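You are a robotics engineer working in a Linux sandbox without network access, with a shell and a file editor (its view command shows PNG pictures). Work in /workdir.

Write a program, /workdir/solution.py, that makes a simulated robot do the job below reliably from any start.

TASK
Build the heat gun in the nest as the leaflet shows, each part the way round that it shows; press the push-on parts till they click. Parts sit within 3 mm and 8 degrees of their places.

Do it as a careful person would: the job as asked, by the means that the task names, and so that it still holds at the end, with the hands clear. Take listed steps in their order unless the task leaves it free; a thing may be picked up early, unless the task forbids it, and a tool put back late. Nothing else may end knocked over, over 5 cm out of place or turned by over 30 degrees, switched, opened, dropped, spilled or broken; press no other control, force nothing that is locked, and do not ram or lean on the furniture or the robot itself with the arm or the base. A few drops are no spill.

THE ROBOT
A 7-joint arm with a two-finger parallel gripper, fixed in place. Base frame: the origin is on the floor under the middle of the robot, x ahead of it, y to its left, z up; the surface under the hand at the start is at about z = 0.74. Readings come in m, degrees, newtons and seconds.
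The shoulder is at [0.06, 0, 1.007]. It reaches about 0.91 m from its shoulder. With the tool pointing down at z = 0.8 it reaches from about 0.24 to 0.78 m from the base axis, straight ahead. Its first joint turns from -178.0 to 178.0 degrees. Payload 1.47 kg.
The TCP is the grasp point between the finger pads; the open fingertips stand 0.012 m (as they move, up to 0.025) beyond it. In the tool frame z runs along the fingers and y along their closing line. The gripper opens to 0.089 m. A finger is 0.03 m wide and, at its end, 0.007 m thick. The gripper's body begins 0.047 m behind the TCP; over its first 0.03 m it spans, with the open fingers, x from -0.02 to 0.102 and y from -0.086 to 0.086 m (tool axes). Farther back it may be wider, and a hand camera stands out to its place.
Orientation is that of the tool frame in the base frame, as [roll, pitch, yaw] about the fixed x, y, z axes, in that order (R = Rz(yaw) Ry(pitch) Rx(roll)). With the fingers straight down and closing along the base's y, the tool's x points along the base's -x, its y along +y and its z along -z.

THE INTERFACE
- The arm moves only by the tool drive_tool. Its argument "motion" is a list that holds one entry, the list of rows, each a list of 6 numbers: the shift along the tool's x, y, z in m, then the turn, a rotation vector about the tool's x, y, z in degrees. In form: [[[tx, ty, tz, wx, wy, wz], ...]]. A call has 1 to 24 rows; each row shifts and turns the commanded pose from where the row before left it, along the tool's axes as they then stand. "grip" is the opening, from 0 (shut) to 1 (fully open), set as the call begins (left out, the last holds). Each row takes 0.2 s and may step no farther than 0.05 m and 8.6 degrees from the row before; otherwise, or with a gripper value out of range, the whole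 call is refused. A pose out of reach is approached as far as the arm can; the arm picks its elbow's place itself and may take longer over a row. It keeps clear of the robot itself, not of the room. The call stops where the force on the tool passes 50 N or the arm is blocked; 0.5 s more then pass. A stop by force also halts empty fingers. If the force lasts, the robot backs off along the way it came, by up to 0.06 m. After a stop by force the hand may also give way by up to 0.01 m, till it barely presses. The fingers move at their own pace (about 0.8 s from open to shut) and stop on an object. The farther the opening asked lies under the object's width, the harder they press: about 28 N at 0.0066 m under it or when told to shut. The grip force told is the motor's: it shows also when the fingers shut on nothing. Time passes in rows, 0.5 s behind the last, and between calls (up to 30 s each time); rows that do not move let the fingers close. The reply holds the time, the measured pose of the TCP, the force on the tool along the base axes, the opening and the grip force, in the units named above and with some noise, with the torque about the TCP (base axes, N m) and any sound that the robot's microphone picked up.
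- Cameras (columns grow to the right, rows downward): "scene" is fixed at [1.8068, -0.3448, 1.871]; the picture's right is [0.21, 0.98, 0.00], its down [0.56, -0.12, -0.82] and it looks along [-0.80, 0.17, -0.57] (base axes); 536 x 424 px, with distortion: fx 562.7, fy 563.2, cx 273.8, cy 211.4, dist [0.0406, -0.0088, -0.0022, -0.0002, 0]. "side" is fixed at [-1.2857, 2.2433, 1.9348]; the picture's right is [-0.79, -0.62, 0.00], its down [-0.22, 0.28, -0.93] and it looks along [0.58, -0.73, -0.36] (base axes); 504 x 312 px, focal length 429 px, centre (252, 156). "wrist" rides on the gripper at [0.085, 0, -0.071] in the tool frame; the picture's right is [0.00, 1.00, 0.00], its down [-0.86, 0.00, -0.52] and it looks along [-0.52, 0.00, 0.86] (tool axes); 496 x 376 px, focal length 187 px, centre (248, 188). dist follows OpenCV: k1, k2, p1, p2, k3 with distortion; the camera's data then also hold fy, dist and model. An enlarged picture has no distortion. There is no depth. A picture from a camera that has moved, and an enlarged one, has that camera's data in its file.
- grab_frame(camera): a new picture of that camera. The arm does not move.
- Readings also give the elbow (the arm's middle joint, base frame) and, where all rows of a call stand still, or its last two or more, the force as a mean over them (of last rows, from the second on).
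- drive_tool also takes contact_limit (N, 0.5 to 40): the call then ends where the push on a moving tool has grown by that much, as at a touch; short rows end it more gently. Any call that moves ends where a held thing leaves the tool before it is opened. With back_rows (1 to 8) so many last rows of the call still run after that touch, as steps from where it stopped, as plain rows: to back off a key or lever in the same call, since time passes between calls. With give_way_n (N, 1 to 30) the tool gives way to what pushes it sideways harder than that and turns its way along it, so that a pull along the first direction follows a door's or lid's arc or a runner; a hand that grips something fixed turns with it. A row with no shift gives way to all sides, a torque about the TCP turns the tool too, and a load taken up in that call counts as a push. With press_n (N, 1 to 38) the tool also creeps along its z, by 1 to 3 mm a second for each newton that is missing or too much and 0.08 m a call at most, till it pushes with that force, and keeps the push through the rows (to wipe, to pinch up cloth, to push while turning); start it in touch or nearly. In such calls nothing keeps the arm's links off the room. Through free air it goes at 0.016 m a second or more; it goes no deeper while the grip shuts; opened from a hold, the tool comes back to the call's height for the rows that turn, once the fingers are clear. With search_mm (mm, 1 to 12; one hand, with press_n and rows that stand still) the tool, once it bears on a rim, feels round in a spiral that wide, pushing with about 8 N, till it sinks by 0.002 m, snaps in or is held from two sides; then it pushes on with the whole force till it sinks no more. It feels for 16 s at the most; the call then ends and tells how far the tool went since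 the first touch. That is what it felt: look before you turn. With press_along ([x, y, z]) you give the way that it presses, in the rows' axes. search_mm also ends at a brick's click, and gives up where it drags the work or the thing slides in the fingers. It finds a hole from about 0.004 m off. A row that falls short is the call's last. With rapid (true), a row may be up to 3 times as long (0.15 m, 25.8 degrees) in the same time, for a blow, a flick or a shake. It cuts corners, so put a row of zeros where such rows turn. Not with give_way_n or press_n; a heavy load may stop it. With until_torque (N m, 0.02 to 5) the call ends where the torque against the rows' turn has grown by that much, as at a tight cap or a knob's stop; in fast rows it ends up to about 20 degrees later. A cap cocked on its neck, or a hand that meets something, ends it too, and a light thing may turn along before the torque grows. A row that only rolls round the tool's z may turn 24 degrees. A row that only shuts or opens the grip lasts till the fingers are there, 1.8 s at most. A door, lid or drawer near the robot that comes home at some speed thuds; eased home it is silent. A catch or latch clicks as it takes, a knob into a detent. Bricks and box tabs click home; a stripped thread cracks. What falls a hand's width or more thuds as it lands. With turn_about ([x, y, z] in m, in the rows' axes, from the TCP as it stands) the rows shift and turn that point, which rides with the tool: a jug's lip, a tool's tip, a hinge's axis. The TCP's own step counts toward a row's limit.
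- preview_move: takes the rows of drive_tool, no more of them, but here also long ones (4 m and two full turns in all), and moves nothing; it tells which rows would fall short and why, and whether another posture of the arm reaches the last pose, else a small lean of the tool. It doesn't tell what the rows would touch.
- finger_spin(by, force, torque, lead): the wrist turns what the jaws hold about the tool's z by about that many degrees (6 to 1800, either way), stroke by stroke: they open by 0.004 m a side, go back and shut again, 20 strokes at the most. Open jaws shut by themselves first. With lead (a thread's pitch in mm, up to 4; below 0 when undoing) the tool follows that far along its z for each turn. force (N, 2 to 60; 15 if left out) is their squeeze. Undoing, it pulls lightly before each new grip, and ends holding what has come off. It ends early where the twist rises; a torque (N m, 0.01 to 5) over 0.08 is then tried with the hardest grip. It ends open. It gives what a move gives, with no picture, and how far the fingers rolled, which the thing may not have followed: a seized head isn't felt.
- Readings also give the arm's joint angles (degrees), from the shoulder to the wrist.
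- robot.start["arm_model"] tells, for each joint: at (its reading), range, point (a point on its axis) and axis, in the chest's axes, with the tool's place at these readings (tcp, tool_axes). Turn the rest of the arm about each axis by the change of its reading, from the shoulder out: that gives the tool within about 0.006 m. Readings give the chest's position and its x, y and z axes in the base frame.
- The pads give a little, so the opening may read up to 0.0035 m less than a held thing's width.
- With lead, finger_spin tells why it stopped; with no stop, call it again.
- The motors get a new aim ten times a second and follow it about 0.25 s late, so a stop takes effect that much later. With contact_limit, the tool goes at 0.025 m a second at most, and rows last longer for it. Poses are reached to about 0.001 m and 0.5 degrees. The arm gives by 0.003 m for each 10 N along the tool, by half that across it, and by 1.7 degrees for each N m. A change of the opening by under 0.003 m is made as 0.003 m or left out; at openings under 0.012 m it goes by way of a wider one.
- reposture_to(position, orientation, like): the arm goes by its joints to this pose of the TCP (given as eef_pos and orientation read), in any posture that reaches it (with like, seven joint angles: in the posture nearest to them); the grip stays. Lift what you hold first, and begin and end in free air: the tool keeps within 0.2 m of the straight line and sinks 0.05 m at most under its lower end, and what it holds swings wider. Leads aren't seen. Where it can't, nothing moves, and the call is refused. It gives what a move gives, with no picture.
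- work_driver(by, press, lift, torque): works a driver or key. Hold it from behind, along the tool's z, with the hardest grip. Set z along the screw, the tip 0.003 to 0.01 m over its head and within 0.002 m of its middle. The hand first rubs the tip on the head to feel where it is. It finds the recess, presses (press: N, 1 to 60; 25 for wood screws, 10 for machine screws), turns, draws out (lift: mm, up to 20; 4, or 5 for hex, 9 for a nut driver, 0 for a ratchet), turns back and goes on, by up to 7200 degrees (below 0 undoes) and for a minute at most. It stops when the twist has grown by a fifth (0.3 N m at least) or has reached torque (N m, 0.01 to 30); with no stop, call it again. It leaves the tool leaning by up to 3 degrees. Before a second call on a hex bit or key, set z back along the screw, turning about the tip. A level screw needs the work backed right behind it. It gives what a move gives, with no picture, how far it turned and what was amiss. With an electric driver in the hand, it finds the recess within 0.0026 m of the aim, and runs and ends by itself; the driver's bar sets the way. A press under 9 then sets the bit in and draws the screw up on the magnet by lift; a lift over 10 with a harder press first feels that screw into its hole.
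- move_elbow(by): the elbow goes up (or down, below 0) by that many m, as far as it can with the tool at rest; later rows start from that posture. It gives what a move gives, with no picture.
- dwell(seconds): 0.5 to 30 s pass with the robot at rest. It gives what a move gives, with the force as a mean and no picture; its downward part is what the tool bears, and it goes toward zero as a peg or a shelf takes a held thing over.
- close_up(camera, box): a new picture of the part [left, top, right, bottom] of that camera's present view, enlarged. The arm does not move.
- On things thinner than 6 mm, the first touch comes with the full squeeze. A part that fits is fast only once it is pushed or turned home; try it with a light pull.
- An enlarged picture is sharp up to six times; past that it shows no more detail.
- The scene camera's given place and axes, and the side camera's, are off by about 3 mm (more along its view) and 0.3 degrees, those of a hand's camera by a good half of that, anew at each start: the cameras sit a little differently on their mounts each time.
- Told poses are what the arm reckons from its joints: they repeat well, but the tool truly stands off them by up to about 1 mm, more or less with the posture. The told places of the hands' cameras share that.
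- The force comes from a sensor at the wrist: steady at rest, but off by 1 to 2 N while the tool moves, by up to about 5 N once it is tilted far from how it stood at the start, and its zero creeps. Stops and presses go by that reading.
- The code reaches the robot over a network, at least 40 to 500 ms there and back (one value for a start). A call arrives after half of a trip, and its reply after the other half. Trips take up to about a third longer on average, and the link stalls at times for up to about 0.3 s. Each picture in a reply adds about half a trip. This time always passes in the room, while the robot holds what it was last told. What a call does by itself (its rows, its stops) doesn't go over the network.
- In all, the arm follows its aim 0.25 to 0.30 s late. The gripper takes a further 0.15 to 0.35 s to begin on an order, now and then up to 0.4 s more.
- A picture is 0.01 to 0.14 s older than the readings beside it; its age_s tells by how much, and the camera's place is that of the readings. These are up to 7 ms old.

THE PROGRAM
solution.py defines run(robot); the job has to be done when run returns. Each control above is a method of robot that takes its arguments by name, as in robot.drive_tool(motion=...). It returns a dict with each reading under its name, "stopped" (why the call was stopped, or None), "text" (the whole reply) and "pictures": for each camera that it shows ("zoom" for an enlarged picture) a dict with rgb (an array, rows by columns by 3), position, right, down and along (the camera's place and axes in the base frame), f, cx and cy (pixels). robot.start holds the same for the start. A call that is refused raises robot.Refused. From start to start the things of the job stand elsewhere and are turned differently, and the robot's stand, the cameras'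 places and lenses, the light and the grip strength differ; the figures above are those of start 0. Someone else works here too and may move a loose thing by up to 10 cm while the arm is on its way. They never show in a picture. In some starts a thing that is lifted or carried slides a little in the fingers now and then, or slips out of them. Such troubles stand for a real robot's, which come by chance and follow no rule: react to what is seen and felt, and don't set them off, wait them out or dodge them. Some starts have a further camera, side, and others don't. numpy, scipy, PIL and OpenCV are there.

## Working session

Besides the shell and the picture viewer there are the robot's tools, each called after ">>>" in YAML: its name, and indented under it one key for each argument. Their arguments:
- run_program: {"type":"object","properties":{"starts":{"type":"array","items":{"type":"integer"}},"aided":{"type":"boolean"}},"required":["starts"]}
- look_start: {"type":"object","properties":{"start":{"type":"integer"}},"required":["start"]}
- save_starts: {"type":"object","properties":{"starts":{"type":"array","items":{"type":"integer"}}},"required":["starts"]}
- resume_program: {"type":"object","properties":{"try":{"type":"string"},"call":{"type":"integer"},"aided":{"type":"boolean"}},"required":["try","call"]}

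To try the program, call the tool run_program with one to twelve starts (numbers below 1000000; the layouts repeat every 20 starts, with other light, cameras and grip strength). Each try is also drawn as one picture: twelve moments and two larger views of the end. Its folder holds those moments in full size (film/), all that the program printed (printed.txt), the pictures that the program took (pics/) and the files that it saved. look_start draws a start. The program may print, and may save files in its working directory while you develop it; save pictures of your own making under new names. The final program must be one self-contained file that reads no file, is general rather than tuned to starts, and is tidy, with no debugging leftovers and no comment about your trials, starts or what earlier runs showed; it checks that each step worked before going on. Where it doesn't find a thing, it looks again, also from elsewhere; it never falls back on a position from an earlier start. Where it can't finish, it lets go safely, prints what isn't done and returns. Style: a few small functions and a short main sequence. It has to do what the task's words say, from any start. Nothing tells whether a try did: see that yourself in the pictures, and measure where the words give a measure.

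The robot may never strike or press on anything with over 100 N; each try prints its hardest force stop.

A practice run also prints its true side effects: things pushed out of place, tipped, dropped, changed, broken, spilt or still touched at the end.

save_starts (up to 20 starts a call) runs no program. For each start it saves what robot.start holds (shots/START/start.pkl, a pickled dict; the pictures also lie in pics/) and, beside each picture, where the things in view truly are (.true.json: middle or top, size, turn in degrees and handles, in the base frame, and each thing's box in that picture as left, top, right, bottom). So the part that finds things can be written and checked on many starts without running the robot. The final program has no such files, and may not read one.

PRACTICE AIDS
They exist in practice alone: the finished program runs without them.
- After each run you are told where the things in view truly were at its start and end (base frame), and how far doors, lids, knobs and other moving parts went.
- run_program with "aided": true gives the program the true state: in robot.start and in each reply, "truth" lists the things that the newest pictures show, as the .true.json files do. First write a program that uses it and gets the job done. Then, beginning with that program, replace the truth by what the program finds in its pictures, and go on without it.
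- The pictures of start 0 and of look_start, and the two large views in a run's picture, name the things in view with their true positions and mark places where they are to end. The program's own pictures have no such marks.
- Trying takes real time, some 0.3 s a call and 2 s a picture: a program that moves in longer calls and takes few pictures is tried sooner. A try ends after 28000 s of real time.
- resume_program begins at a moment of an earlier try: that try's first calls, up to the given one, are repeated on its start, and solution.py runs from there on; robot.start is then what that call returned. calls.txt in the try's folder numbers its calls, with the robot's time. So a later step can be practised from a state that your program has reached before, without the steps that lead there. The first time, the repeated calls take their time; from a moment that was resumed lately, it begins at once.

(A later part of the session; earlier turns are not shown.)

```bash
cd /workdir && cat src/a_geometry.py src/b_models.py
```

```text
"""Builds the heat gun in its nest, step by step as the leaflet shows.

Things are found by fitting solid models to the edges in the wrist camera's pictures.
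Lengths are in mm and angles in degrees; poses are 4x4 matrices in the base frame.
"""
from collections import namedtuple
from contextlib import suppress
from functools import lru_cache
from itertools import islice, product

import cv2
import numpy as np
from scipy.optimize import linear_sum_assignment
from scipy.spatial import ConvexHull
from scipy.spatial.transform import Rotation

inv, norm = np.linalg.inv, np.linalg.norm
X, Y, Z = np.eye(3)


# ---------------------------------------------------------------- geometry

def pose(x=0, y=0, z=0, rx=0, ry=0, rz=0):
    """A pose from a shift and a rotation vector."""
    T = np.eye(4)
    T[:3, :3] = cv2.Rodrigues(np.radians(np.array([rx, ry, rz], float)))[0]
    T[:3, 3] = x, y, z
    return T


def unpose(T):
    return np.r_[T[:3, 3], Rotation.from_matrix(T[:3, :3]).as_rotvec(degrees=True)]


def apply(T, points):
    return np.asarray(points, float) @ T[:3, :3].T + T[:3, 3]


def unit(v):
    return v / (norm(v, axis=-1, keepdims=True) + 1e-12)


def angle(a, b):
    return np.degrees(np.arctan2(norm(np.cross(a, b)), a @ b))


def bearing(v):
    return np.degrees(np.arctan2(v[1], v[0]))


def wrap(degrees):
    return (degrees + 180) % 360 - 180


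def swing(a, b):
    """The least rotation that takes direction a to direction b."""
    axis = np.cross(a, b)
    return pose(0, 0, 0, *unit(axis if norm(axis) > 1e-6 else np.cross(a, [1, 2, 3])) * angle(a, b))


def about(point, T):
    """The motion T, made about a point instead of the origin."""
    return pose(*point) @ T @ pose(*-point)


def grid(xs, ys, zs=(0,)):
    return np.stack(np.meshgrid(xs, ys, zs, indexing="ij"), -1).reshape(-1, 3).astype(float)


def box(x0, x1, y0, y1, z0, z1, bevel=0):
    """Corners of a box whose top edges are bevelled."""
    top = grid((x0 + bevel, x1 - bevel), (y0 + bevel, y1 - bevel), (z1,))
    return np.r_[grid((x0, x1), (y0, y1), (z0, z1 - bevel)), top]


def prism(outline, z0, z1):
    return np.array([(x, y, z) for x, y in outline for z in (z0, z1)], float)


def bar(section, x0, x1):
    return np.array([(x, y, z) for y, z in section for x in (x0, x1)], float)


def lathe(*profile, sides=32):
    """Points of a round solid about z, from (radius, z) pairs."""
    a = (np.arange(sides) + 0.5) * 2 * np.pi / sides
    return np.concatenate([np.c_[r * np.cos(a), r * np.sin(a), 0 * a + z] for r, z in profile])


def placed(T, *solids):
    return [apply(T, solid) for solid in solids]


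def paired(*solids):
    """The solids and their mirror images across y = 0."""
    return [solid * [1, side, 1] for solid in solids for side in (1, -1)]


def hull_planes(hull):
    return np.unique(hull.equations.round(5), axis=0)


def centroid(hull):
    inner = hull.points.mean(0)
    cones = hull.points[hull.simplices] - inner
    return inner + np.average(cones.sum(1) / 4, 0, np.abs(np.linalg.det(cones)))


def hull_edges(hull, step):
    """Points along a hull's edges, each with the edge's direction and the normals of its two faces."""
    n, edges = hull.equations[:, :3], []
    for i, k in np.argwhere(hull.neighbors > np.arange(len(n))[:, None]):
        j = hull.neighbors[i, k]
        if n[i] @ n[j] < 0.9999:
            a, b = hull.points[np.delete(hull.simplices[i], k)]
            count = max(1, int(norm(b - a) / step))
            edges += [(a + (b - a) * (m + 0.5) / count, unit(b - a), n[i], n[j]) for m in range(count)]
    return edges


class Shape:
    """A union of convex solids. Those given as `bulk` fill space, but their edges are not looked for."""

    def __init__(self, *solids, bulk=(), step=1.5):
        self.solids = [*solids, *bulk]
        hulls = [ConvexHull(points) for points in self.solids]
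        self.faces = [hull_planes(hull) for hull in hulls]
        self.first = np.cumsum([0] + [len(p) for p in self.faces[:-1]])
        self.planes = np.concatenate(self.faces).astype(np.float32)
        self.edges = np.array([e for hull in hulls[:len(solids)] for e in hull_edges(hull, step)])
        self.corners = np.concatenate(self.solids)
        self.centre = np.average([centroid(hull) for hull in hulls], 0, [hull.volume for hull in hulls])
        self.middle = (self.corners.min(0) + self.corners.max(0)) / 2
        self.radius = norm(self.corners - self.centre, axis=1).max()

    def hides(self, points, eye):
        """Which points this shape hides from the eye."""
        rays = unit(eye - points)
        hidden = norm(np.cross(self.centre - points, rays), axis=1) < self.radius
        gap = points[hidden].astype(np.float32) @ self.planes[:, :3].T + self.planes[:, 3] + 0.03
        rate = rays[hidden].astype(np.float32) @ self.planes[:, :3].T + 1e-9
        if len(gap):
            enter = np.maximum.reduceat(np.where(rate < 0, -gap / rate, 0), self.first, axis=1)
            leave = np.minimum.reduceat(np.where(rate > 0, -gap / rate, 1e9), self.first, axis=1)
            hidden[hidden] = (enter < leave).any(axis=1)
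        return hidden

    def outline(self, eye):
        """Points and directions of the silhouettes and creases that face the eye."""
        p, t, n1, n2 = self.edges.transpose(1, 0, 2)
        ray = unit(eye - p)
        a, b = (ray * n1).sum(1) > 0, (ray * n2).sum(1) > 0
        sharp = (n1 * n2).sum(1) < 0.87
        keep = ((a != b) | (a & sharp)) & (np.abs((ray * t).sum(1)) < 0.95)
        return p[keep], t[keep]


# ---------------------------------------------------------------- models
# The gun's frame: x runs along the barrel from its rear end, z = 0 is where the halves meet.

HANDLE = pose(96, rz=-15)
NEST_HEIGHT = 54
POCKETS = {"cutout": (0, -43.1, 24, 12), "switch": (-8, -69, 16, 26), "board": (0, -105.9, 26, 32),
           "capacitor": (0, -135.4, 26, 12), "inlet": (0, -157.3, 24, 17)}
TRIGGER_PIN = pose(9.46, -62)
MUZZLE_ROOM = Shape(box(215, 295, -45, 45, -NEST_HEIGHT, 0))


def finger_tip(gap):
    """How far the fingertips stand beyond the TCP at an opening."""
    return np.sqrt(55 ** 2 - (gap / 2 - 9) ** 2) - 30.1


def finger_solids(gap):
    plate = [(x * side, z) for x, z in [(13, 0), (16, -3), (16, -40)] for side in (1, -1)]
    solids = [box(-15, 15, 0, 2, -38.5, -1.5), np.array([(x, y, z) for x, z in plate for y in (2, 6.95)]),
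              box(-8, 8, 6, 13.9, -45, -11.7)]
    links = bar([(1, -48), (7, -38), (15, -38), (40, -62), (40, -75), (1, -75)], -17, 17)
    return paired(*placed(pose(0, gap / 2, finger_tip(gap)), *solids, links))


@lru_cache(maxsize=None)
def finger_shape(gap):
    solids = finger_solids(gap)
    return Shape(*solids[:6], bulk=solids[6:] + [box(-20, 20, -55, 55, -150, -47)])


def nest_shape():
    def post(half, length):
        return bar([(half, -42), (half, -15), (half + 4, -8), (half + 12, -8), (half + 12, -42)], -length / 2, length / 2)

    def cradle(half):
        return *paired(post(half, 18)), box(-9, 9, -half, half, -42, -29.5)
    return Shape(*placed(pose(29), *cradle(29.5)), *placed(pose(139), *cradle(29.5)), apply(pose(rz=90), post(0.5, 36)),
                 *placed(HANDLE @ pose(y=-159, rz=-90), *cradle(25.5)), box(94, 164.4, -157, -143, -42, -41.9),
                 box(-22, 183.6, -189.7, 54.7, -NEST_HEIGHT, -42, 1.5), step=2.5)


def lower_shape():
    ribs = [(0, 3.1, 21), (10.2, 13.1, 21), (48.5, 51.4, 6), (55, 58.1, 14.3), (84, 87.1, 14.3), (90.65, 93.6, 9),
            (102.7, 111.7, 18.5), (116.8, 120, 17.8)]
    barrel = paired(box(0, 174, 26, 29, -8, 0), box(171, 189, 17.8, 24.3, -1, -0.05), box(138.5, 154.5, 24, 26, -1, 7, 0.7),
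                    *[box(x0, x1, r + 1, 27, -4, -0.05) for x0, x1, r in ribs])
    handle = [box(-21, -18, -149, -33, -8, -0.05), box(18, 21, -149, -86.5, -8, -0.05), box(18, 21, -53.5, -24, -8, -0.05),
              box(-25, -18, -168.8, -148.9, -8, 0), box(18, 25, -168.8, -148.9, -8, 0),
              apply(TRIGGER_PIN, lathe((2.35, -13), (2.35, 4), (1, 7), sides=16))]
    for x, y, width, length in POCKETS.values():
        for w, d, turn in (width, length, 0), (width, length, 180), (0.7 * length, width, 90), (0.7 * length, width, -90):
            handle += placed(pose(x, y, rz=turn), box(-w / 2, w / 2, d / 2 + 0.6, d / 2 + 2.6, -16.5, -3, 0.7))
    shell = paired(bar([(26, -8), (29, -8), (23, -23), (20, -20)], 0, 174), bar([(20, -20), (23, -23), (8, -29), (0, -29), (0, -26)], 0, 174),
                   bar([(18, -1), (24, -1), (17, -17), (13, -13)], 171, 189), bar([(13, -13), (17, -17), (0, -24), (0, -18)], 171, 189))
    grip = [box(-20, 20, -150, -27, -21, -16.5), box(-25, 25, -168.8, -148.9, -29, -16.5), box(-21, -18, -168, -33, -17, -8),
            box(18, 21, -168, -24, -17, -12), box(16, 18, -129, -121, -8, 7), box(-18, -16, -129, -121, -8, 7)]
    return Shape(*barrel, *placed(HANDLE, *handle), bulk=shell + placed(HANDLE, *grip), step=2)


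def upper_shape():
    def arch(half, height, radius):
        a = np.linspace(0, np.pi / 2, 6)
        side = np.r_[[(half, 0)], np.c_[half - radius + radius * np.cos(a), height - radius + radius * np.sin(a)]]
        return np.r_[side, side * [-1, 1]]
    vents = [box(19.2 + 6 * i, 21.8 + 6 * i, -11, 11, 28, 29.1) for i in range(6)]
    handle = placed(HANDLE @ pose(rz=-90), bar(arch(21, 20.9, 13), 20, 150), bar([(25, 0), (25, 22), (18, 29), (-18, 29), (-25, 22), (-25, 0)], 148.9, 168.8),
                    box(64.85, 116.8, -3.06, 3.06, 15, 23.4))
    return Shape(bar(arch(29, 29, 21), 0.5, 7), bar(arch(29, 29, 21), 7, 173.6), bar(arch(24, 24, 23.9), 170, 188.5), *handle, *vents,
                 apply(pose(75.2), lathe((3.1, 28), (3.1, 36), (2.1, 37), sides=16)), box(106.2, 162, -6, 6, 28, 29.1), step=2)


def block(width, length, height, *marks):
    """A bevelled block with marks (x0, x1, y0, y1) on its top."""
    body = box(-width / 2, width / 2, -length / 2, length / 2, 0, height, 1)
    return body, *[box(*mark, height - 1, height + 0.1 + 0.02 * i) for i, mark in enumerate(marks)]


def disc(half, *radii):
    return Shape(lathe((24, -half), (25, 1 - half), (25, half - 1), (24, half)),
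                 *[lathe((r, -half - 0.05 * i), (r, half + 0.05 * i)) for i, r in enumerate(radii, 1)])


def rings(z, *radii):
    """Circles that show on a flat face at height z."""
    return [lathe((r, z - 0.05 * i), (r, z + 0.05 * i), sides=32 if r > 8 else 16) for i, r in enumerate(radii, 1)]


class Thing:
    """Something on the table: its shape, its main colour, and its pose once it has been found."""

    def __init__(self, name, colour, shape, rests=None, turns=1):
        self.name, self.colour, self.shape, self.turns = name, colour, shape, turns
        self.rests = rests or [grounded(shape, pose())]
        self.pose, self.origin, self.seat, self.seated, self.clicked = None, None, pose(), False, False

    @property
    def centre(self):
        return apply(self.pose, self.shape.centre)


ROUND = 24


class Part(Thing):
    """A part of the gun.

    seat: its place in the gun's frame. turns: how many turns about its z look alike (ROUND if all do).
    holds: where the fingers can pinch it. ups: its directions that can point up at rest, the usual one first.
    depth: how far it goes into or onto its seat. push: the way it is pushed on, if it is a push-on part.
    """

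    def __init__(self, name, colour, shape, seat, holds, ups, depth, turns=1, push=None, base="lower half", two_faced=False):
        super().__init__(name, colour, shape, [settled(shape, swing(up, Z)) for up in ups], turns)
        self.seat, self.holds, self.depth, self.push, self.base = seat, holds, depth, push, base
        self.alike = [pose(rz=360 * i / turns) @ pose(rx=flip) for i in range(turns) for flip in (0, 180)[:1 + two_faced]]

    @property
    def done(self):
        return self.seated and (self.push is None or self.clicked)


def grounded(shape, T):
    """The pose shifted so that the shape stands on z = 0, its centre over the origin."""
    return pose(*-apply(T, shape.centre)[:2], -apply(T, shape.corners)[:, 2].min()) @ T


def settled(shape, T):
    """The grounded pose in which a shape comes to rest when it is put down turned like T."""
    planes, up = hull_planes(ConvexHull(shape.corners)), T[2, :3]
    for _ in range(4):
        up = -unit(planes[np.argmax(planes[:, :3] @ up / (planes[:, :3] @ shape.centre + planes[:, 3])), :3])
    return grounded(shape, swing(T[:3, :3] @ up, Z) @ T)


def tipped(shape, rest, tilt):
    """Grounded poses, tilted off a rest, from which the shape surely falls back into it."""
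    turns = [np.r_[0, 0, 0, tilt * axis] for axis in (X, Y, -X, -Y)[:4 if tilt else 1]]
    return [grounded(shape, pose(*turn) @ rest) for turn in turns if angle(settled(shape, pose(*1.3 * turn) @ rest)[2, :3], rest[2, :3]) < 3]


def hold(width, frame, across, up):
    """A pinch along the frame's y, on faces that span the given ranges of its x and z."""
    return width, frame, grid(np.linspace(*across, 13), (0,), np.linspace(*up, 13))


def block_holds(width, length, height):
    return [hold(width, pose(rz=90), (-length / 2, length / 2), (1, height - 1)),
            hold(length, pose(), (-width / 2, width / 2), (1, height - 1))]


def round_hold(radius, z0, z1):
    return hold(2 * radius, pose(), (0, 0), (z0, z1))


def face_hold(thickness, middle, radius):
    width, frame, patch = hold(thickness, pose(z=middle, rx=90), (-radius, radius), (-radius, radius))
    return width, frame, patch[norm(patch, axis=1) < radius + 0.01]


def gun_parts():
    """The parts, in the leaflet's order."""
    def in_pocket(name, colour, height, *solids, turns=2, ups=(Z, X, Y, -Z)):
        x, y, width, length = POCKETS[name]
        return Part(name, colour, Shape(*solids), HANDLE @ pose(x, y, -16.5), block_holds(width, length, height), ups, 14, turns)

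    every_way = Z, X, -X, Y, -Y, -Z
    terminals = [(-2.5, 2.5, y - 1.5, y + 1.5) for y in (-7, 0, 7)]
    fins = [box(4.1 * i - 0.85, 4.1 * i + 0.85, -3, 14, 2, 28.5) for i in range(-2, 3)]
    blade = [(4.6, 4.5), (7.9, 7.3), (15.9, 7.3), (21.15, -22.6), (12.5, -23.1), (4.6, -22.6)]
    housing_holds = lambda z0, z1: [hold(42, HANDLE @ pose(rz=90), (-112, -88), (z0, z1)), hold(58, pose(), (35, 60), (z0, z1))]
    return [
        Part("lower half", "green", lower_shape(), pose(), housing_holds(-8, 0), [Z], 22, base="nest"),
        Part("heater", "plain", Shape(lathe((20.7, 0), (21.5, 0.8), (21.5, 3.2), (20.7, 4)), lathe((17.45, 4), (17.45, 127.8))),
             pose(112.25, ry=90), [round_hold(17.45, 30, 126)], [X], 22, ROUND),
        Part("vane ring", "blue", disc(4, 20.4, 10.3), pose(98.15, ry=90), [face_hold(8, 0, 24), round_hold(25, -3, 3)],
             [X, Z], 25, ROUND, two_faced=True),
        Part("motor", "plain", Shape(lathe((13.75, 0), (13.75, 6)), lathe((13.75, 6), (13.75, 36.3), (12.55, 37.5)), lathe((4.5, 37), (4.5, 39.4), (3.9, 40)),
                                     lathe((1.57, 38), (1.57, 54), (0.9, 55), sides=16)),
             pose(90, ry=-90), [round_hold(13.8, 1, 36)], [Z, X], 14, ROUND),
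        Part("fan wheel", "plain", Shape(lathe((22.5, 0), (22.5, 2)), lathe((22.5, 14.5), (22.5, 16)), *rings(16, 16, 5, 1.9), *rings(0, 1.9),
                                         bulk=[lathe((20, 1), (20, 15))], step=0.45),
             pose(46.3, ry=-90), [face_hold(16, 8, 22), round_hold(22.2, 0, 16)], [Z, X, -Z], 11.3, ROUND, X, "motor"),
        Part("air grille", "dark", disc(3, 18.7), pose(6.65, ry=90), [face_hold(6, 0, 24), round_hold(25, -2, 2)],
             [X, Z], 25, ROUND, two_faced=True),
        Part("trigger", "red", Shape(prism(blade, 0, 23), lathe((5.75, 0), (5.75, 23)), *rings(23, 2.9), *rings(0, 2.9)), HANDLE @ TRIGGER_PIN @ pose(z=-11.5),
             [hold(30.2, pose(y=-7.8), (8, 16), (0, 23)), hold(22.7, pose(5.5, 1, rz=100), (0, 0), (0, 23)),
              hold(23, pose(z=11.5, rx=90), (6, 16), (-6, 21))], every_way, 19),
        in_pocket("switch", "plain", 28, *block(16, 26, 28, (-5.5, 5.5, -10, 10), *terminals)),
        Part("board", "blue", Shape(box(-13, 13, -16, 16, 0, 4, 0.5), box(-9, 9, -14.6, -5.5, 2, 19.4, 1), *fins), HANDLE @ pose(*POCKETS["board"][:2], -16.5),
             [hold(18.1, pose(rz=90), (-3, 14), (4, 28.5)), hold(28.6, pose(y=-0.3), (-8, 8), (4, 18)), hold(26, pose(rz=90), (-16, 16), (0, 3.5))],
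             (*every_way, Y - Z), 14),
        in_pocket("cutout", "plain", 28, *block(24, 12, 28, (5, 9, -2.5, 2.5), (-9, -5, -2.5, 2.5)),
                  apply(pose(z=18.4, rx=90), lathe((6.4, -6.1), (6.4, 6.1)))),
        in_pocket("inlet", "plain", 30, *block(24, 17, 30, (4, 8, 2.5, 7.5), (-8, -4, 2.5, 7.5)), prism([(-5, 0), (5, 0), (0, -7)], 29, 30.1), turns=1, ups=every_way),
        in_pocket("capacitor", "yellow", 28, *block(26, 12, 28)),
        Part("upper half", "green", upper_shape(), pose(), housing_holds(0, 8), [Z], 14, push=-Z),
        Part("heat shield", "dark", Shape(lathe((28.7, 0), (28.7, 17.5), (24.5, 44)), *rings(0, 26.2), *rings(44, 18.35)),
             pose(174, ry=90), [round_hold(28.5, 0, 17.5)], [X, Z, -Z], 67, ROUND, -X, "heater"),
        Part("nozzle", "plain", Shape(lathe((19.8, 0), (19.8, 18), (6, 39.5)), lathe((6, 39.5), (5.7, 54)), *rings(0, 18.7)),
             pose(222, ry=90), [round_hold(19.8, 0, 18)], [X - 0.4 * Z, Z], 19, ROUND, -X, "heater"),
        Part("knob", "red", Shape(lathe((11.05, 0), (11.05, 12.7), (9.7, 14)), *rings(0, 3.3)), pose(75.2, z=29.2), [round_hold(11, 0, 13)],
             [Z, X, -Z], 8, ROUND, -Z, "upper half"),
        Part("grip pad", "dark", Shape(box(-11.25, 11.25, -32, 32, 0, 11, 2), box(-3.3, 3.3, -26.3, 26.3, -0.05, 1)), HANDLE @ pose(y=-90.8, z=21),
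             [hold(23, pose(rz=90), (-16, 16), (0, 9)), hold(64, pose(), (-11, 11), (0, 9))], [Z, X, -Z], 3, 2, -Z, "upper half"),
    ]


RACK_PLACES = {"heater": pose(-65.7, 39.6, 31.8, ry=90), "vane ring": pose(59.2, -26.2, 34, ry=90),
               "air grille": pose(15.4, -26.2, 34, ry=90), "heat shield": pose(-73.7, -26.5, 37.9, ry=90)}


def fixtures():
    """The leaflet on its stand, the nest and the rack."""
    sheet = apply(pose(ry=30.5), box(0, 2, -213.3, 213.3, 0, 330))
    stand = np.r_[apply(pose(3), sheet), grid((210,), (-213, 213))]
    pegs = [box(x - 4.5, x + 4.5, y - 6.5, y + 6.5, 0, 22) for x, y in (*product((-39, 35.5), (26, 53)), *product((-66, -37.5), (-7, -46)))]
    slots = [box(x - 8, x + 8, -50, -2, 0, 20) for x in (15.4, 59.2)]
    return (Thing("leaflet", "plain", Shape(sheet, bulk=[stand], step=6)), Thing("nest", "brown", nest_shape()),
            Thing("rack", "brown", Shape(box(-80.4, 80.4, -64.7, 64.7, 0, 5.5, 1), bulk=pegs + slots, step=2.5)))
```

```bash
cd /workdir && cat src/c_vision.py
```

```text
# ---------------------------------------------------------------- vision

FLAT = (5, 5, 0, 0, 0, 5)
GROUND = pose(-500, -1000) @ np.diag([2, 2, 1, 1])
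LEAST_SHARE = {"plain": 0.15, "dark": 0.4, "green": 0.3, "blue": 0.05, "red": 0.4, "brown": 0.04, "yellow": 0.4}


def chroma(rgb):
    level = np.log(cv2.GaussianBlur(rgb.astype(np.float32), (0, 0), 1) + 4)
    return level[..., ::2] - level[..., 1:2]


def sample(image, uv, mode=cv2.INTER_LINEAR):
    """The image's values at a 2-D array of pixel positions."""
    return cv2.remap(image, uv.astype(np.float32), None, mode)


def camera_pose(picture):
    T = np.eye(4)
    T[:3] = np.transpose([picture["right"], picture["down"], picture["along"], np.multiply(picture["position"], 1000)])
    return pose(*unpose(T))


class View:
    """A wrist picture with its camera's pose, its edges, and the shapes and poses of the fingers and their load."""

    def __init__(self, picture, mount, wood, fingers, *load):
        self.rgb, self.wood, self.fingers, self.load = picture["rgb"], wood, fingers, load
        self.f, self.centre = picture["f"], np.array([picture["cx"], picture["cy"]]) - 0.5
        self.camera = camera_pose(picture) @ mount
        image = cv2.GaussianBlur(self.rgb.astype(np.float32), (0, 0), 1.0)
        self.gx, self.gy = (cv2.Sobel(image, cv2.CV_32F, i, 1 - i, scale=1 / 8) for i in (1, 0))
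        self.level = cv2.GaussianBlur(image, (0, 0), 2.0) + 25
        self.grain = float(np.median(norm((self.gx / self.level)[::4, ::4], axis=2))) + 0.001

    @property
    def eye(self):
        return self.camera[:3, 3]

    def project(self, points):
        q = apply(inv(self.camera), points)
        return self.f * q[..., :2] / np.maximum(q[..., 2:], 1) + self.centre

    def inside(self, uv, margin=3):
        return ((uv > margin) & (uv < np.array(self.rgb.shape[1::-1]) - margin)).all(-1)

    def tint(self, colour):
        """The pixels of a colour; "table" for the table's own, "plain" for other greys and whites."""
        off = chroma(self.rgb) - self.wood
        red, blue = off[..., 0] + 0.05, off[..., 1] - 0.13
        table = norm(off, axis=2) < 0.05
        plain = ~table & (np.abs(red) < 0.2) & (np.abs(blue + 0.05) < 0.3)
        light = (self.level[..., 1] - 25) / np.percentile(self.rgb[..., 1], 90)
        smooth = norm(np.hypot(self.gx, self.gy) / self.level, axis=2) < 0.04 + 3 * self.grain
        return {"table": table & smooth & (light > 0.3), "plain": plain, "dark": (light < np.where(table, 0.3, 0.55)) & (np.abs(red) < 0.35),
                "green": (red < -0.35) & (blue < -0.2),
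                "blue": blue > 0.25, "red": red > 0.45, "brown": red > 0.3, "yellow": (blue < -0.6) & (red > -0.05) & (red < 0.45)}[colour].astype(np.float32)

    def silhouette(self, shape, T):
        mask = np.zeros(self.rgb.shape[:2], np.uint8)
        for solid in placed(T, *shape.solids):
            uv = np.clip(self.project(solid), -9000, 9000).round().astype(np.int32)
            if (apply(inv(self.camera), solid)[:, 2] > 0).any():
                cv2.fillConvexPoly(mask, cv2.convexHull(uv), 1)
        return mask

    def seen(self, shape, T, others=(), most=900):
        """The shape's edge points that show in this picture, and their edges' normals there."""
        p, t = shape.outline(apply(inv(T), self.eye))
        p, t = apply(T, p), t @ T[:3, :3].T
        keep = np.flatnonzero(self.inside(self.project(p)))
        keep = keep[::len(keep) // most + 1]
        for other, U in [self.fingers, *[entry for entry in (*self.load, *others) if entry[0] is not shape], (shape, T)]:
            if len(keep):
                keep = keep[~other.hides(apply(inv(U), p[keep]), apply(inv(U), self.eye))]
        p, t = p[keep], t[keep]
        return p, unit(self.project(p + 0.1 * t) - self.project(p))[:, ::-1] * [1, -1]

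    def shows(self, shape, T):
        return self.inside(self.project(apply(T, shape.edges[::9, 0]))).any()

    def edge_offsets(self, uv, normal, sigma):
        """How far along each normal the picture's nearest edge lies (pixels), and how sure that is."""
        steps = np.arange(-int(2.5 * sigma) - 2, int(2.5 * sigma) + 3.0)
        line = uv[:, None] + steps[:, None] * normal[:, None]
        level = np.maximum(sample(self.level, uv[:, None]), 25)
        gx, gy = sample(self.gx, line) / level, sample(self.gy, line) / level
        nx, ny = normal[:, 0, None, None], normal[:, 1, None, None]
        g = np.maximum(norm(gx * nx + gy * ny, axis=2) - norm(gx * ny - gy * nx, axis=2), 0)
        left, mid, right = g[:, :-2], g[:, 1:-1], g[:, 2:]
        peak = (mid > left) & (mid >= right)
        at = steps[1:-1] + peak * 0.5 * (right - left) / np.maximum(2 * mid - left - right, 1e-9)
        w = peak * mid ** 2 / (mid ** 2 + (4 * self.grain) ** 2) * np.sqrt(mid / (mid + 0.03)) * np.exp(-0.5 * (at / sigma) ** 2)
        total = w.sum(1)
        return (w * at).sum(1) / (total + 1e-9), total / (total + 0.15)

    def edge_maps(self, spread):
        """For eight directions of the normal, how near a good edge each pixel is."""
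        maps, size = [], 2 * int(spread) + 1
        table = cv2.GaussianBlur(cv2.medianBlur(self.tint("table"), 5), (0, 0), 1.5)
        gx, gy = self.gx / self.level, self.gy / self.level
        tx, ty = (cv2.Sobel(table, cv2.CV_32F, i, 1 - i, scale=1 / 8) for i in (1, 0))
        for a in np.arange(8) * np.pi / 8:
            g = np.maximum(norm(gx * np.cos(a) + gy * np.sin(a), axis=2) - 2 * norm(gx * np.sin(a) - gy * np.cos(a), axis=2), 0)
            border = np.maximum(np.abs(tx * np.cos(a) + ty * np.sin(a)) - 2 * np.abs(tx * np.sin(a) - ty * np.cos(a)), 0)
            g = (g ** 2 / (g ** 2 + (4 * self.grain) ** 2 + 0.015 ** 2) + 3 * border).astype(np.float32)
            maps.append(cv2.blur(cv2.dilate(g, np.ones((size, size))), (size, size)))
        return np.array(maps)


def edge_equations(view, shape, T, reach, others, *frames):
    """Normal equations for small motions of the shape in the given frames, and how well each edge point is matched."""
    p, normal = view.seen(shape, T, others)
    if len(p) < 3:
        return np.zeros((6 * len(frames),) * 2), np.zeros(6 * len(frames)), np.zeros(len(p))
    q = apply(inv(view.camera), p)
    offset, weight = view.edge_offsets(view.project(p), normal, np.clip(reach * view.f / np.median(q[:, 2]), 0.8, 30))
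    push = np.c_[normal, -(normal * q[:, :2]).sum(1) / q[:, 2]] @ view.camera[:3, :3].T
    J = np.hstack([np.c_[push @ F[:3, :3], np.radians(np.cross(p - F[:3, 3], push)) @ F[:3, :3]] for F in frames])
    weighted = J.T * weight / (0.3 + reach) ** 2
    return weighted @ J, weighted @ (offset * q[:, 2] / view.f), weight


def reaches(first):
    """Shrinking distances within which an edge is looked for."""
    return [*np.geomspace(first, 0.15, 4 + int(2.5 * np.log(first / 0.15))), 0.15]


def fit(shape, T, views, slack=FLAT, reach=2, others=(), axes=np.eye(4)):
    """Moves the shape onto the edges in the views, by about `slack` along and about the axes. Gives the pose and a score."""
    stiffness, moved = (np.array(slack) + 1e-4) ** -2, np.zeros(6)
    for reach in reaches(reach):
        frame = pose(*apply(T, shape.centre), *unpose(axes)[3:])
        H, b, weights = np.diag(stiffness), -stiffness * moved, []
        for view in views:
            dH, db, weight = edge_equations(view, shape, T, reach, others, frame)
            depth = np.r_[0.008 * apply(inv(frame), view.eye), 0, 0, 0]
            trust = inv(np.eye(6) + dH @ (np.outer(depth, depth) + np.diag([0.1] * 3 + [5 / shape.radius] * 3) ** 2))
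            H, b, weights = H + trust @ dH, b + trust @ db, np.r_[weights, weight]
        step = np.linalg.solve(H, b)
        T, moved = frame @ pose(*step) @ inv(frame) @ T, moved + step
    return T, weights.sum() / (len(weights) + 5)


def locate(shape, T, views, slack, loose, others, axes):
    """Like fit, but also tries poses within the `loose` slack. The farther off one lies, the better it has to suit the views."""
    def merit(U, score):
        return score - 0.06 * norm(unpose(inv(frame) @ U @ inv(T) @ frame) / loose)

    frame, wide = pose(*apply(T, shape.centre), *unpose(axes)[3:]), np.eye(3)[np.array(loose[:3]) > 1.5]
    U, score = fit(shape, T, views, slack, 1.5, others, axes)
    best = merit(U, score) + 0.025, U, score
    for reach, shift in (2.5, 0 * X), (6, 0 * X), *[(1.5, shift) for shift in (*wide, *-wide)]:
        if best[2] < 0.62:
            U, score = fit(shape, pose(*axes[:3, :3] @ (0.6 * shift * loose[:3])) @ T, views, loose, reach, others, axes)
            best = max(best, (merit(U, score), U, score), key=lambda entry: entry[0])
    return best[1:]


def match(view, shape, T, others):
    """How much of the shape's edges the view bears out."""
    weights = edge_equations(view, shape, T, 0.2, others, T)[2]
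    return weights.sum() / (len(weights) + 5)


def calibrate(shape, T, views, finger_views):
    """Finds how the camera truly sits on the hand, from views of one fixed thing and of the fingers."""
    stiffness, moved, mount = np.array([5, 5, 10, .05, .05, 5, 2, 2, 2, .2, .2, .2]) ** -2, np.zeros(12), pose()
    for reach in reaches(3) + [0.15] * 2:
        H, b = np.diag(stiffness), -stiffness * moved
        for view in views:
            dH, db, _ = edge_equations(view, shape, T, reach, (), T, view.camera)
            H, b = H + dH, b + db
        for view in finger_views:
            dH, db, _ = edge_equations(view, *view.fingers, reach, (), view.camera)
            H[6:, 6:], b[6:] = H[6:, 6:] + dH, b[6:] + db
        step = np.linalg.solve(H, b)
        T, mount, moved = T @ pose(*step[:6]), mount @ pose(*-step[6:]), moved + step
        for view in views + finger_views:
            view.camera = view.camera @ pose(*-step[6:])
    return T, mount


def lying_poses(thing, rests, spot):
    """The thing on a surface point, in each of these rests and turned every way that looks different."""
    for rest in rests:
        upright = abs(rest[2, 2]) > 0.99
        step = 15 if upright and thing.turns == ROUND else min(7.5, 750 / thing.shape.radius)
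        for yaw in np.arange(0, 360 / thing.turns if upright else 360, step):
            yield pose(*spot, rz=yaw) @ rest


def disc_grid(radius, pitch):
    shifts = grid(*[np.arange(-radius, radius + pitch, pitch)] * 2)
    return shifts[norm(shifts, axis=1) <= radius]


def matcher(thing, view, blur, others):
    """A function that tells, for a pose and each of some shifts, how well the view's edges and colours suit the thing."""
    def merits(T, shifts):
        p, normal = view.seen(thing.shape, T, most=250)
        p, normal = p[::len(p) // 70 + 1], normal[::len(p) // 70 + 1]
        bins = np.round(np.arctan2(normal[:, 1], normal[:, 0]) * 8 / np.pi).astype(int) % 8
        edges = sum(sample(maps[k], view.project(p[bins == k, None] + shifts), cv2.INTER_NEAREST).sum(0) for k in set(bins))
        colour = sample(tint, view.project(apply(T, inner)[:, None] + shifts), cv2.INTER_NEAREST).mean(0)
        return edges / (len(p) + 5) * np.minimum(1, 0.3 + 2.5 * colour) * (colour > 0.03)

    maps, tint = view.edge_maps(blur), view.tint(thing.colour)
    inner = np.concatenate([0.6 * s.mean(0) + 0.4 * s[::len(s) // 4] for s in thing.shape.solids])
    inner = inner[::len(inner) // 30 + 1]
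    return merits


def best_shifts(merits, poses, shifts, count):
    """So many of the poses that suit best, each at its best shift, with their merits."""
    ranked = [(row.max(), pose(*shifts[row.argmax()]) @ T) for T in poses for row in [merits(T, shifts)]]
    return [entry for entry in sorted(ranked, key=lambda entry: -entry[0])[:count] if entry[0] > 0]


def search(thing, view, poses, radius, others=()):
    """The best fit of a thing in a view, from any of these poses shifted by up to `radius`. Gives the pose and a score."""
    shape, pitch = thing.shape, max(1.5, min(7, thing.shape.radius / 20), radius / 40)
    merits = matcher(thing, view, 0.5 * pitch * view.f / norm(view.eye - poses[0][:3, 3]), others)
    fits = [fit(shape, T, [view], FLAT, 0.8 * pitch, others) for _, T in best_shifts(merits, poses, disc_grid(radius, pitch), 5)]
    for T, _ in sorted(fits, key=lambda found: found[1])[-1:]:
        fits.append(fit(shape, about(apply(T, shape.middle), pose(rz=180)) @ T, [view], FLAT, 0.8 * pitch, others))
    fits = [(T, score) for T, score in fits if colour_share(thing, T, view) > LEAST_SHARE[thing.colour]]
    return max(fits, key=lambda found: found[1], default=(None, 0))


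def tumbled_poses(part, spot):
    """The part with its centre at a spot, turned every way that looks different."""
    ups = [rest[2, :3] for rest in part.rests]
    for polar in np.arange(0, 91 if len(part.alike) > part.turns else 181, 18):
        count = 1 + int(20 * np.sin(np.radians(polar)) / part.turns)
        ups += [(pose(rz=360 * i / count / part.turns) @ pose(ry=polar))[:3, 2] for i in range(count)]
    return [pose(*spot, rz=yaw) @ swing(up, Z) @ pose(*-part.shape.centre) for up in ups for yaw in range(0, 360, 15)]


def support(shape, T, score, views, others):
    """A fit's score, weighted by the number of edge points that it rests on."""
    return score and score * np.sqrt(sum(len(view.seen(shape, T, others, most=9999)[0]) for view in views))


def search_tumbled(part, views, spot, radius, others):
    """The best fit of a part that lies any way round and at any height near a spot, in views from several sides."""
    shape, found = part.shape, []
    matchers = [matcher(part, view, 1.3 * view.f / norm(view.eye - spot), others) for view in views]
    for view, merits in zip(views, matchers):
        for _, T in best_shifts(merits, tumbled_poses(part, spot), disc_grid(radius, 2), 100):
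            ray = np.arange(-35, 36, 2)[:, None] * unit(view.eye - apply(T, shape.centre))
            found += best_shifts(lambda *shifted: sum(merits(*shifted) for merits in matchers), [T], ray, 1)
    starts = [T for _, T in sorted(found, key=lambda entry: -entry[0])[:25]]
    for reach in 2.5, 1:
        fits = [fit(shape, T, views, (5, 5, 5, 12, 12, 12), reach, others) for T in starts]
        fits = [(T, score) for T, score in fits if max(colour_share(part, T, view) for view in views) > LEAST_SHARE[part.colour]]
        best, score = max(fits, key=lambda entry: entry[1] * support(shape, *entry, views, others), default=(None, 0))
        starts = [best @ about(shape.middle, pose(0, 0, 0, *turn)) for turn in Rotation.create_group("O").as_rotvec(degrees=True) if score]
    return best, score


def recognise(part, view, rests, spot, radius, others):
    """Searches for a part in each of these rests, and takes the one that accounts for most edges."""
    found = [search(part, view, list(lying_poses(part, [rest], spot)), radius, others) for rest in rests]
    return max(found, key=lambda entry: support(part.shape, *entry, [view], others))


def colour_share(thing, T, view):
    """How much of the thing's silhouette has its main colour."""
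    mask = view.silhouette(thing.shape, T) > view.silhouette(*view.fingers)
    return view.tint(thing.colour)[mask].sum() / (mask.sum() + 1)


def wood_colour(views):
    """The chroma of the table top: the commonest among the pale, warm pixels."""
    colours = np.concatenate([chroma(view.rgb)[::6, ::6][view.rgb[::6, ::6, 1] > 90] for view in views])
    colour = np.median(colours[colours[:, 0] > colours[:, 1] + 0.08], axis=0)
    for radius in 0.1, 0.05, 0.03:
        colour = np.median(colours[norm(colours - colour, axis=1) < radius], axis=0)
    return colour


def grown(mask, radius):
    """A mask of ground cells, widened by a radius, or narrowed if that is negative."""
    if radius < 0:
        return ~grown(~mask, -radius)
    return cv2.distanceTransform((~mask).astype(np.uint8), cv2.DIST_L2, 5) * GROUND[0, 0] <= radius


def ground(views, level, known, colour=None):
    """The ground cells that any view shows, past the known things, in a colour or at all."""
    cells = False
    for view in views:
        hidden = sum(view.silhouette(*entry) for entry in [*known, view.fingers])
        rim = 2 * int(5 * view.f / (view.eye[2] - level)) + 3
        shown = (cv2.dilate(hidden, np.ones((rim, rim))) == 0) * (view.tint(colour) if colour else np.float32(1))
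        lens = np.c_[view.f * np.eye(3, 2), np.r_[view.centre, 1]]
        to_pixels = lens @ (inv(view.camera) @ pose(z=level) @ GROUND)[:3, [0, 1, 3]]
        cells |= cv2.warpPerspective(shown, to_pixels, (800, 1000), flags=cv2.INTER_LINEAR | cv2.WARP_INVERSE_MAP) > 0.7
    return cells


def table_top(views, level):
    """The ground cells within the table's outline."""
    bare = grown(grown(ground(views, level, [], "table"), -15), 15)
    return cv2.fillConvexPoly(np.zeros(bare.shape, np.uint8), cv2.convexHull(cv2.findNonZero(bare.astype(np.uint8))), 1) > 0


def unknown_cells(views, level, known):
    """The ground cells, amid the bare table, that something unknown covers in all views."""
    bare = grown(grown(ground(views, level, known, "table"), -6), 6)
    return grown(grown(bare, 70), -74) & ground(views, level, known) & ~bare


def patches(cells, level):
    """The middles and radii of the solid patches among some ground cells, the largest first."""
    count, labels = cv2.connectedComponents(grown(grown(cells, -5), 5).astype(np.uint8))
    found = [apply(pose(z=level) @ GROUND, np.c_[np.argwhere(labels == i)[:, ::-1], np.zeros((labels == i).sum())]) for i in range(1, count)]
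    return [(p.mean(0), norm(p - p.mean(0), axis=1).max()) for p in sorted(found, key=len, reverse=True) if len(p) > 25]
```

```bash
cd /workdir && cat src/d_planning.py src/e_arm.py
```

```text
# ---------------------------------------------------------------- planning

DOWN = pose(rx=180)
MARGINS = np.array([0.5, 1, 2, 4, 7])
Move = namedtuple("Move", "merit source grasp width spread goal short")
NO_MOVE = Move(-np.inf, *[None] * 6)


def skeleton(solid, step):
    """Points along a convex solid's edges."""
    return np.r_[solid, [edge[0] for edge in hull_edges(ConvexHull(solid), step)]]


FINGER = np.r_[np.concatenate([skeleton(solid, step) for solid, step in zip(finger_solids(0)[::2], (3, 2.2, 4, 9))]) - finger_tip(0) * Z,
               grid(np.linspace(-8, 8, 5), (10.5,), (-8.3,))]
BODY = np.r_[grid(np.linspace(-22, 22, 7), np.linspace(-52, 52, 11), (-44,)),
             skeleton(np.r_[box(-22, 22, -52, 52, -50, -44), box(-36, 36, -58, 58, -120, -110)], 20),
             skeleton(lathe((48, -110), (52, -290), sides=8), 30), skeleton(box(68, 112, -20, 20, -108, -58), 12),
             skeleton(box(30, 80, -9, 9, -125, -85), 20)]


def hand(gap):
    """Points on the hand at an opening, in the tool's frame."""
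    return np.concatenate([*paired(FINGER + [0, gap / 2, finger_tip(gap)]), BODY])


def open_gap(width, spread):
    return max(width + 2 * spread, 12.6)


class Relief:
    """A height map of the things around a place, in layers that are widened by each of MARGINS."""
    CELL, SIZE = 0.5, 1200

    def __init__(self, place, floor, things):
        self.corner = place[:2] - self.CELL * self.SIZE / 2
        height, layers = np.full((self.SIZE, self.SIZE), floor, np.float32), []
        for shape, T in things:
            for solid, planes in zip(placed(T, *shape.solids), shape.faces):
                self.add(height, solid, planes @ inv(T))
        for cells in np.diff(np.r_[0, MARGINS]) / self.CELL:
            height = cv2.dilate(height, cv2.getStructuringElement(cv2.MORPH_ELLIPSE, (2 * int(cells) + 1,) * 2))
            layers.append(height)
        self.layers = np.array(layers)

    def add(self, height, solid, planes):
        cells = np.clip((solid[:, :2] - self.corner) / self.CELL + 0.5, 0, self.SIZE - 1).astype(int)
        (i0, j0), (i1, j1) = cells.min(0), cells.max(0) + 1
        x, y = self.corner[0] + self.CELL * np.arange(i0, i1)[:, None], self.corner[1] + self.CELL * np.arange(j0, j1)
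        top, bottom = np.inf, -np.inf
        for a, b, c, d in planes:
            if c > -1e-4:
                top = np.minimum(top, -(a * x + b * y + d) / max(c, 1e-4))
            else:
                bottom = np.maximum(bottom, -(a * x + b * y + d) / c)
        height[i0:i1, j0:j1] = np.maximum(height[i0:i1, j0:j1], np.where(top >= bottom, top, 0))

    def overlap(self, tool, points, shifts=np.zeros((1, 3))):
        """How deep the tool's points sink into each layer (columns), for each shift along the tool's axes (rows)."""
        points, shifts = apply(tool, points), shifts @ tool[:3, :3].T
        points = points[points[:, 2] + shifts[:, 2].min() < self.layers[-1, ::4, ::4].max() + 5]
        if not len(points):
            return np.full((len(shifts), len(MARGINS)), -5.0)
        cells = ((points[:, 1::-1] - self.corner[::-1]) / self.CELL).astype(np.float32) + (shifts[:, None, 1::-1] / self.CELL).astype(np.float32)
        heights = [(sample(layer, cells, cv2.INTER_NEAREST) - points[:, 2].astype(np.float32)).max(1) for layer in self.layers]
        return np.transpose(heights) - shifts[:, 2:]


def posture(tool, shoulder):
    """The tool's lean (two rotation-vector parts) and its twist, both seen from the shoulder's bearing."""
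    local = pose(rz=-bearing(tool[:3, 3] - shoulder)) @ tool @ DOWN
    (xx, yx, zx), (xy, yy, zy), (_, _, zz) = local[:3, :3]
    lean = np.degrees(np.arctan2(np.hypot(zx, zy), zz)) / (np.hypot(zx, zy) + 1e-12)
    return np.array([-zy * lean, zx * lean, bearing((xx + yy, xy - yx))])


def from_posture(place, lean_and_twist, shoulder):
    rx, ry, twist = lean_and_twist
    return pose(*place, rz=bearing(place - shoulder)) @ pose(rx=rx, ry=ry) @ pose(rz=twist) @ DOWN


def strain(tool, shoulder):
    """How awkward a tool pose is for the arm; infinite if it is out of reach or the wrist would flip there."""
    along, flange = tool[:3, 2], apply(tool, [0, 0, -247]) - shoulder
    out = unit(flange * [1, 1, 0])
    ahead = unit(out - (out @ along) * along)
    wrist = flange - 76 * ahead
    stretch = norm(wrist)
    if along[2] > -0.42 or stretch > 642 or wrist @ out < 85:
        return np.inf
    pitch = np.arcsin(wrist[2] / stretch) - np.arccos((351 ** 2 + stretch ** 2 - 298 ** 2) / (2 * 351 * stretch)) - 0.22
    bend = (np.cos(pitch) * out + np.sin(pitch) * Z) @ ahead
    sideways, outward, twist = posture(tool, shoulder)
    if bend < 0.12 or abs(twist) > 168 - 0.9 * abs(sideways):
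        return np.inf
    return 0.06 * np.hypot(sideways, outward) + 0.003 * abs(twist) + 0.001 * max(0, stretch - 595) ** 2 + 4 * max(0, 0.45 - bend)


def pinches(part, width, turned, patch):
    """The shifts that bring a tool, turned like this, over a hold's faces, and how well each would hold."""
    points, centre, tip = apply(inv(turned), patch), apply(inv(turned), part.shape.centre), finger_tip(width)
    x, z = points[:, 0], points[:, 2]
    reach = (np.ptp(x) + 22) // 4
    shifts = grid(x.mean() + 2 * np.arange(-reach, reach + 1), (0,), z.min() - tip + np.r_[3:18:1.0, 18:32:2.0])
    across, behind = 15 - np.abs(x - shifts[:, :1]), tip - 1.5 + shifts[:, 2:] - z
    depth = np.minimum(np.minimum(across, behind), np.minimum(37 - behind, (across + behind - 2) * 0.7))
    touch = (depth > 0.3) / np.maximum((depth > 0.3).sum(1, keepdims=True), 1)
    middle = touch @ points
    span = np.sqrt(12 * np.maximum(touch @ (points ** 2).sum(1) - (middle ** 2).sum(1), 0))
    depth = depth.max(1)
    quality = (np.minimum(depth, 10) - 3 * np.maximum(3 - depth, 0) + 0.3 * np.minimum(span, 22)
               - 0.04 * norm(middle - centre, axis=1) - 0.03 * np.abs(middle[:, 0] - shifts[:, 0]))
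    return shifts[depth > 1.5], quality[depth > 1.5]


def pick_cost(relief, own, tool, width, shifts):
    """For each shift, the cost of closing the fingers there, and how far they can stand off the part before."""
    shut, spreads, costs = relief.overlap(tool, hand(width), shifts), np.array([6, 2.5]), []
    for spread in spreads:
        opened = hand(open_gap(width, spread))
        clear = (np.maximum(shut, relief.overlap(tool, opened, shifts)) < -1.2) & (own.overlap(tool, opened, shifts)[:, 1:2] < -0.8)
        costs.append(np.where(clear, 5 / MARGINS + 3 / spread, np.inf).min(1))
    return np.min(costs, 0), spreads[np.argmin(costs, 0)]


def release_cost(relief, tool, width, shifts, path, drop):
    """For each shift, the cost of coming in by the path and letting go at most `drop` higher, and how much higher."""
    states = [(tool, open_gap(width, 2)), (tool, width), *[(pose(*offset) @ tool, width) for offset in path]]
    short = np.maximum(np.max([relief.overlap(T, hand(gap), shifts) for T, gap in states], axis=0) + 0.8, 0)
    costs = np.where(short <= drop, 0.7 * short + 2.5 / MARGINS, np.inf)
    return costs.min(1), short[np.arange(len(short)), costs.argmin(1)]


def plan_move(part, goals, here, there, shoulder, path=(), drop=0):
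    """The best grasp that takes a part from where it is to one of the goals, given the reliefs at both ends."""
    def options(poses, tool):
        costs = [(strain(T @ tool, shoulder) + 8 * abs(T[2] @ tool[:, 1]), i) for i, T in enumerate(poses)
                 if T[2] @ tool[:, 2] < -0.42 and abs(T[2] @ tool[:, 1]) < 0.3]
        return [(cost, poses[i]) for cost, i in sorted(costs) if cost < np.inf]

    own, best = Relief(part.centre, 0, [(part.shape, part.pose)]), NO_MOVE
    sources, ways = [part.pose @ T for T in part.alike], []
    for (width, frame, patch), tilt, flip in product(part.holds, range(0, 360, 10), (0, 180)):
        turned = frame @ pose(ry=tilt) @ pose(rz=flip)
        middle = turned @ pose(*apply(inv(turned) @ frame, patch.mean(0)))
        ends = options(goals, middle)
        starts = ends and options(sources, middle)
        if starts:
            ways.append((starts[0][0] + ends[0][0], width, turned, apply(frame, patch), starts, ends))
    for rank, (_, width, turned, patch, starts, ends) in enumerate(sorted(ways, key=lambda way: way[0])):
        if best.width and rank > 30:
            break
        shifts, quality = pinches(part, width, turned, patch)
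        level = min([source @ turned for source in sources], key=lambda tool: abs(tool[2, 1]) + tool[2, 2] / 9)
        quality[own.overlap(level, hand(width + 3), shifts)[:, 0] > -0.8] = -np.inf
        for (end, goal), (start, source) in product(ends[:3], starts[::len(starts) // 13 + 1]):
            keep = np.flatnonzero(quality - start - end - 2 > best.merit)
            if len(keep):
                cost, short = release_cost(there, goal @ turned, width, shifts[keep], path, drop)
                merit = quality[keep] - start - end - cost
                good = merit - 1.5 > best.merit
                keep, merit, short = keep[good], merit[good], short[good]
            if len(keep):
                cost, spread = pick_cost(here, own, source @ turned, width, shifts[keep])
                i = np.argmax(merit - cost)
                move = Move(merit[i] - cost[i], source, turned @ pose(*shifts[keep[i]]), width, spread[i], goal, short[i])
                if move.merit > best.merit and max(strain(pose(z=z) @ T @ move.grasp, shoulder) for T in (source, goal) for z in (0, 110)) < np.inf:
                    best = move
    return best


# ---------------------------------------------------------------- the arm

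CAMERA = np.array([85, 0, -72])
FULL_GAP = 88.8


class Trouble(Exception):
    """A step did not go as planned."""


class Hopeless(Exception):
    """The job can't be finished."""


class Lost(Trouble):
    """A thing is not where it was thought to be."""

    def __init__(self, thing):
        super().__init__(f"the {thing.name} is not where it was")
        self.thing = thing


def between(a, b, step):
    """Poses on the straight way from a to b, b included."""
    move = unpose(inv(a) @ b)
    count = int(max(norm(move[:3]) / step, norm(move[3:]) / 7.5)) + 1
    return [a @ pose(*move * (i + 1) / count) for i in range(count)]


class Arm:
    """The robot's controls in terms of poses. `load` is the part in the fingers and `held` its pose in the tool's frame."""

    def __init__(self, robot):
        self.robot, self.reply, self.lens = robot, robot.start, robot.start["pictures"]["wrist"]
        self.shoulder = np.multiply(robot.start["chest position"], 1000) + 60 * X
        self.aim, self.camera = self.tool, inv(self.tool) @ camera_pose(self.lens)
        self.mount, self.wood, self.load, self.held, self.clicked = pose(), None, None, pose(), False

    @property
    def tool(self):
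        turn = Rotation.from_euler("xyz", self.reply["orientation"], degrees=True)
        return pose(*np.multiply(self.reply["eef_pos"], 1000), *turn.as_rotvec(degrees=True))

    @property
    def gap(self):
        return 1000 * self.reply["finger_gap"]

    @property
    def force(self):
        return np.array(self.reply["contact_force"])

    def twist_posture(self):
        """The present posture, its twist counted the way round that the wrist is wound."""
        rx, ry, twist = posture(self.tool, self.shoulder)
        wound = abs(twist) > 140 and twist * self.reply["joint angles"][6] > 0
        return np.array([rx, ry, twist - 360 * np.sign(twist) * wound])

    def drive(self, poses, **options):
        """One call through the poses. The commanded pose is tracked, and drawn toward the measured one."""
        way = [self.aim, *poses]
        rows = [(unpose(inv(a) @ b) / [1000, 1000, 1000, 1, 1, 1]).tolist() for a, b in zip(way, way[1:])]
        try:
            self.reply = self.robot.drive_tool(motion=[rows], **options)
        except self.robot.Refused as refusal:
            raise Trouble(f"a move was refused: {refusal}") from None
        self.clicked |= "click" in self.reply["text"] or "snap" in self.reply["text"]
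        off = unpose(inv(way[-1]) @ self.tool)
        if self.reply["stopped"] or norm(self.force) < 4:
            self.aim = way[-1] @ pose(*off * (1 if self.reply["stopped"] or norm(off) > 2 else 0.35))
        else:
            self.aim = way[-1]
        if self.load and ("left the tool" in self.reply["text"] or self.gap < 1.5):
            raise Lost(self.load)
        return not self.reply["stopped"] and not ("out of reach" in self.reply["text"] and norm(off) > 3)

    def follow(self, poses, **options):
        """Drives the tool through the poses; False if it was stopped on the way."""
        return all(self.drive(poses[i:i + 24], **options) for i in range(0, len(poses), 24))

    def line(self, goal, step=40, **options):
        return self.follow(between(self.aim, goal, step), **options)

    def settle(self, goal, way):
        """Goes to a pose, and comes in again while the tool stands too far off it across the way."""
        self.line(goal, 3)
        for side in X, Y, -X, -Y:
            if norm(np.cross(apply(goal, 25 * Z) - apply(self.tool, 25 * Z), way)) < 0.4:
                break
            self.follow([pose(*1.5 * np.cross(way, side + Z) - 1.5 * way) @ goal, pose(*-way) @ goal, goal])

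    def press(self, way, force, **options):
        """Pushes along a direction with a force."""
        self.drive([self.aim] * 4, press_n=force, press_along=(way @ self.tool[:3, :3]).tolist(), **options)
        self.aim = self.tool

    def press_home(self, way, forces):
        """Pushes harder and harder till a click is heard, then eases off. As the arm gives outward, a downward push aims inward."""
        way = unit(way + 0.45 * way[2] * unit((self.tool[:3, 3] - self.shoulder) * [1, 1, 0]))
        for force in forces:
            if not self.clicked:
                self.press(way, force)
        if not self.clicked and max(forces) > 30:
            self.line(pose(*4 * way) @ self.aim, 0.4, contact_limit=5)
        self.press(way, 1)

    def unwind(self):
        """Brings the upper arm, which winds up over many moves, back to its middle. The tool has to hang free and straight."""
        joints = self.reply["joint angles"]
        like = [bearing(self.tool[:3, 3] - self.shoulder), 0, 0, joints[3], 0, joints[5], 0]
        with suppress(self.robot.Refused):
            self.reply = self.robot.reposture_to(position=self.reply["eef_pos"], orientation=self.reply["orientation"], like=like)
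        self.aim = self.tool

    def grip(self, gap):
        self.drive([self.aim], grip=min(1, float(gap) / FULL_GAP))

    def view(self, point=None, size=None):
        """A picture, enlarged to `size` around a point if one is given."""
        frame, centre = np.array(self.lens["rgb"].shape[1::-1]), np.array([self.lens["cx"], self.lens["cy"]])
        half = frame / 2
        if point is not None:
            q = apply(inv(self.tool @ self.camera), point)
            half = half * np.clip(self.lens["f"] * size * norm(q) / q[2] ** 2 / frame[1], 1 / 6, 1)
            centre = centre + self.lens["f"] * q[:2] / q[2]
        centre = np.clip(centre, half, frame - half)
        picture = self.robot.close_up(camera="wrist", box=[*map(float, centre - half), *map(float, centre + half)])["pictures"]["zoom"]
        tool = camera_pose(picture) @ inv(self.camera)
        load = [(self.load.shape, tool @ self.held)] if self.load else []
        return View(picture, self.mount, self.wood, (finger_shape(round(self.gap, 1)), tool), *load)
```

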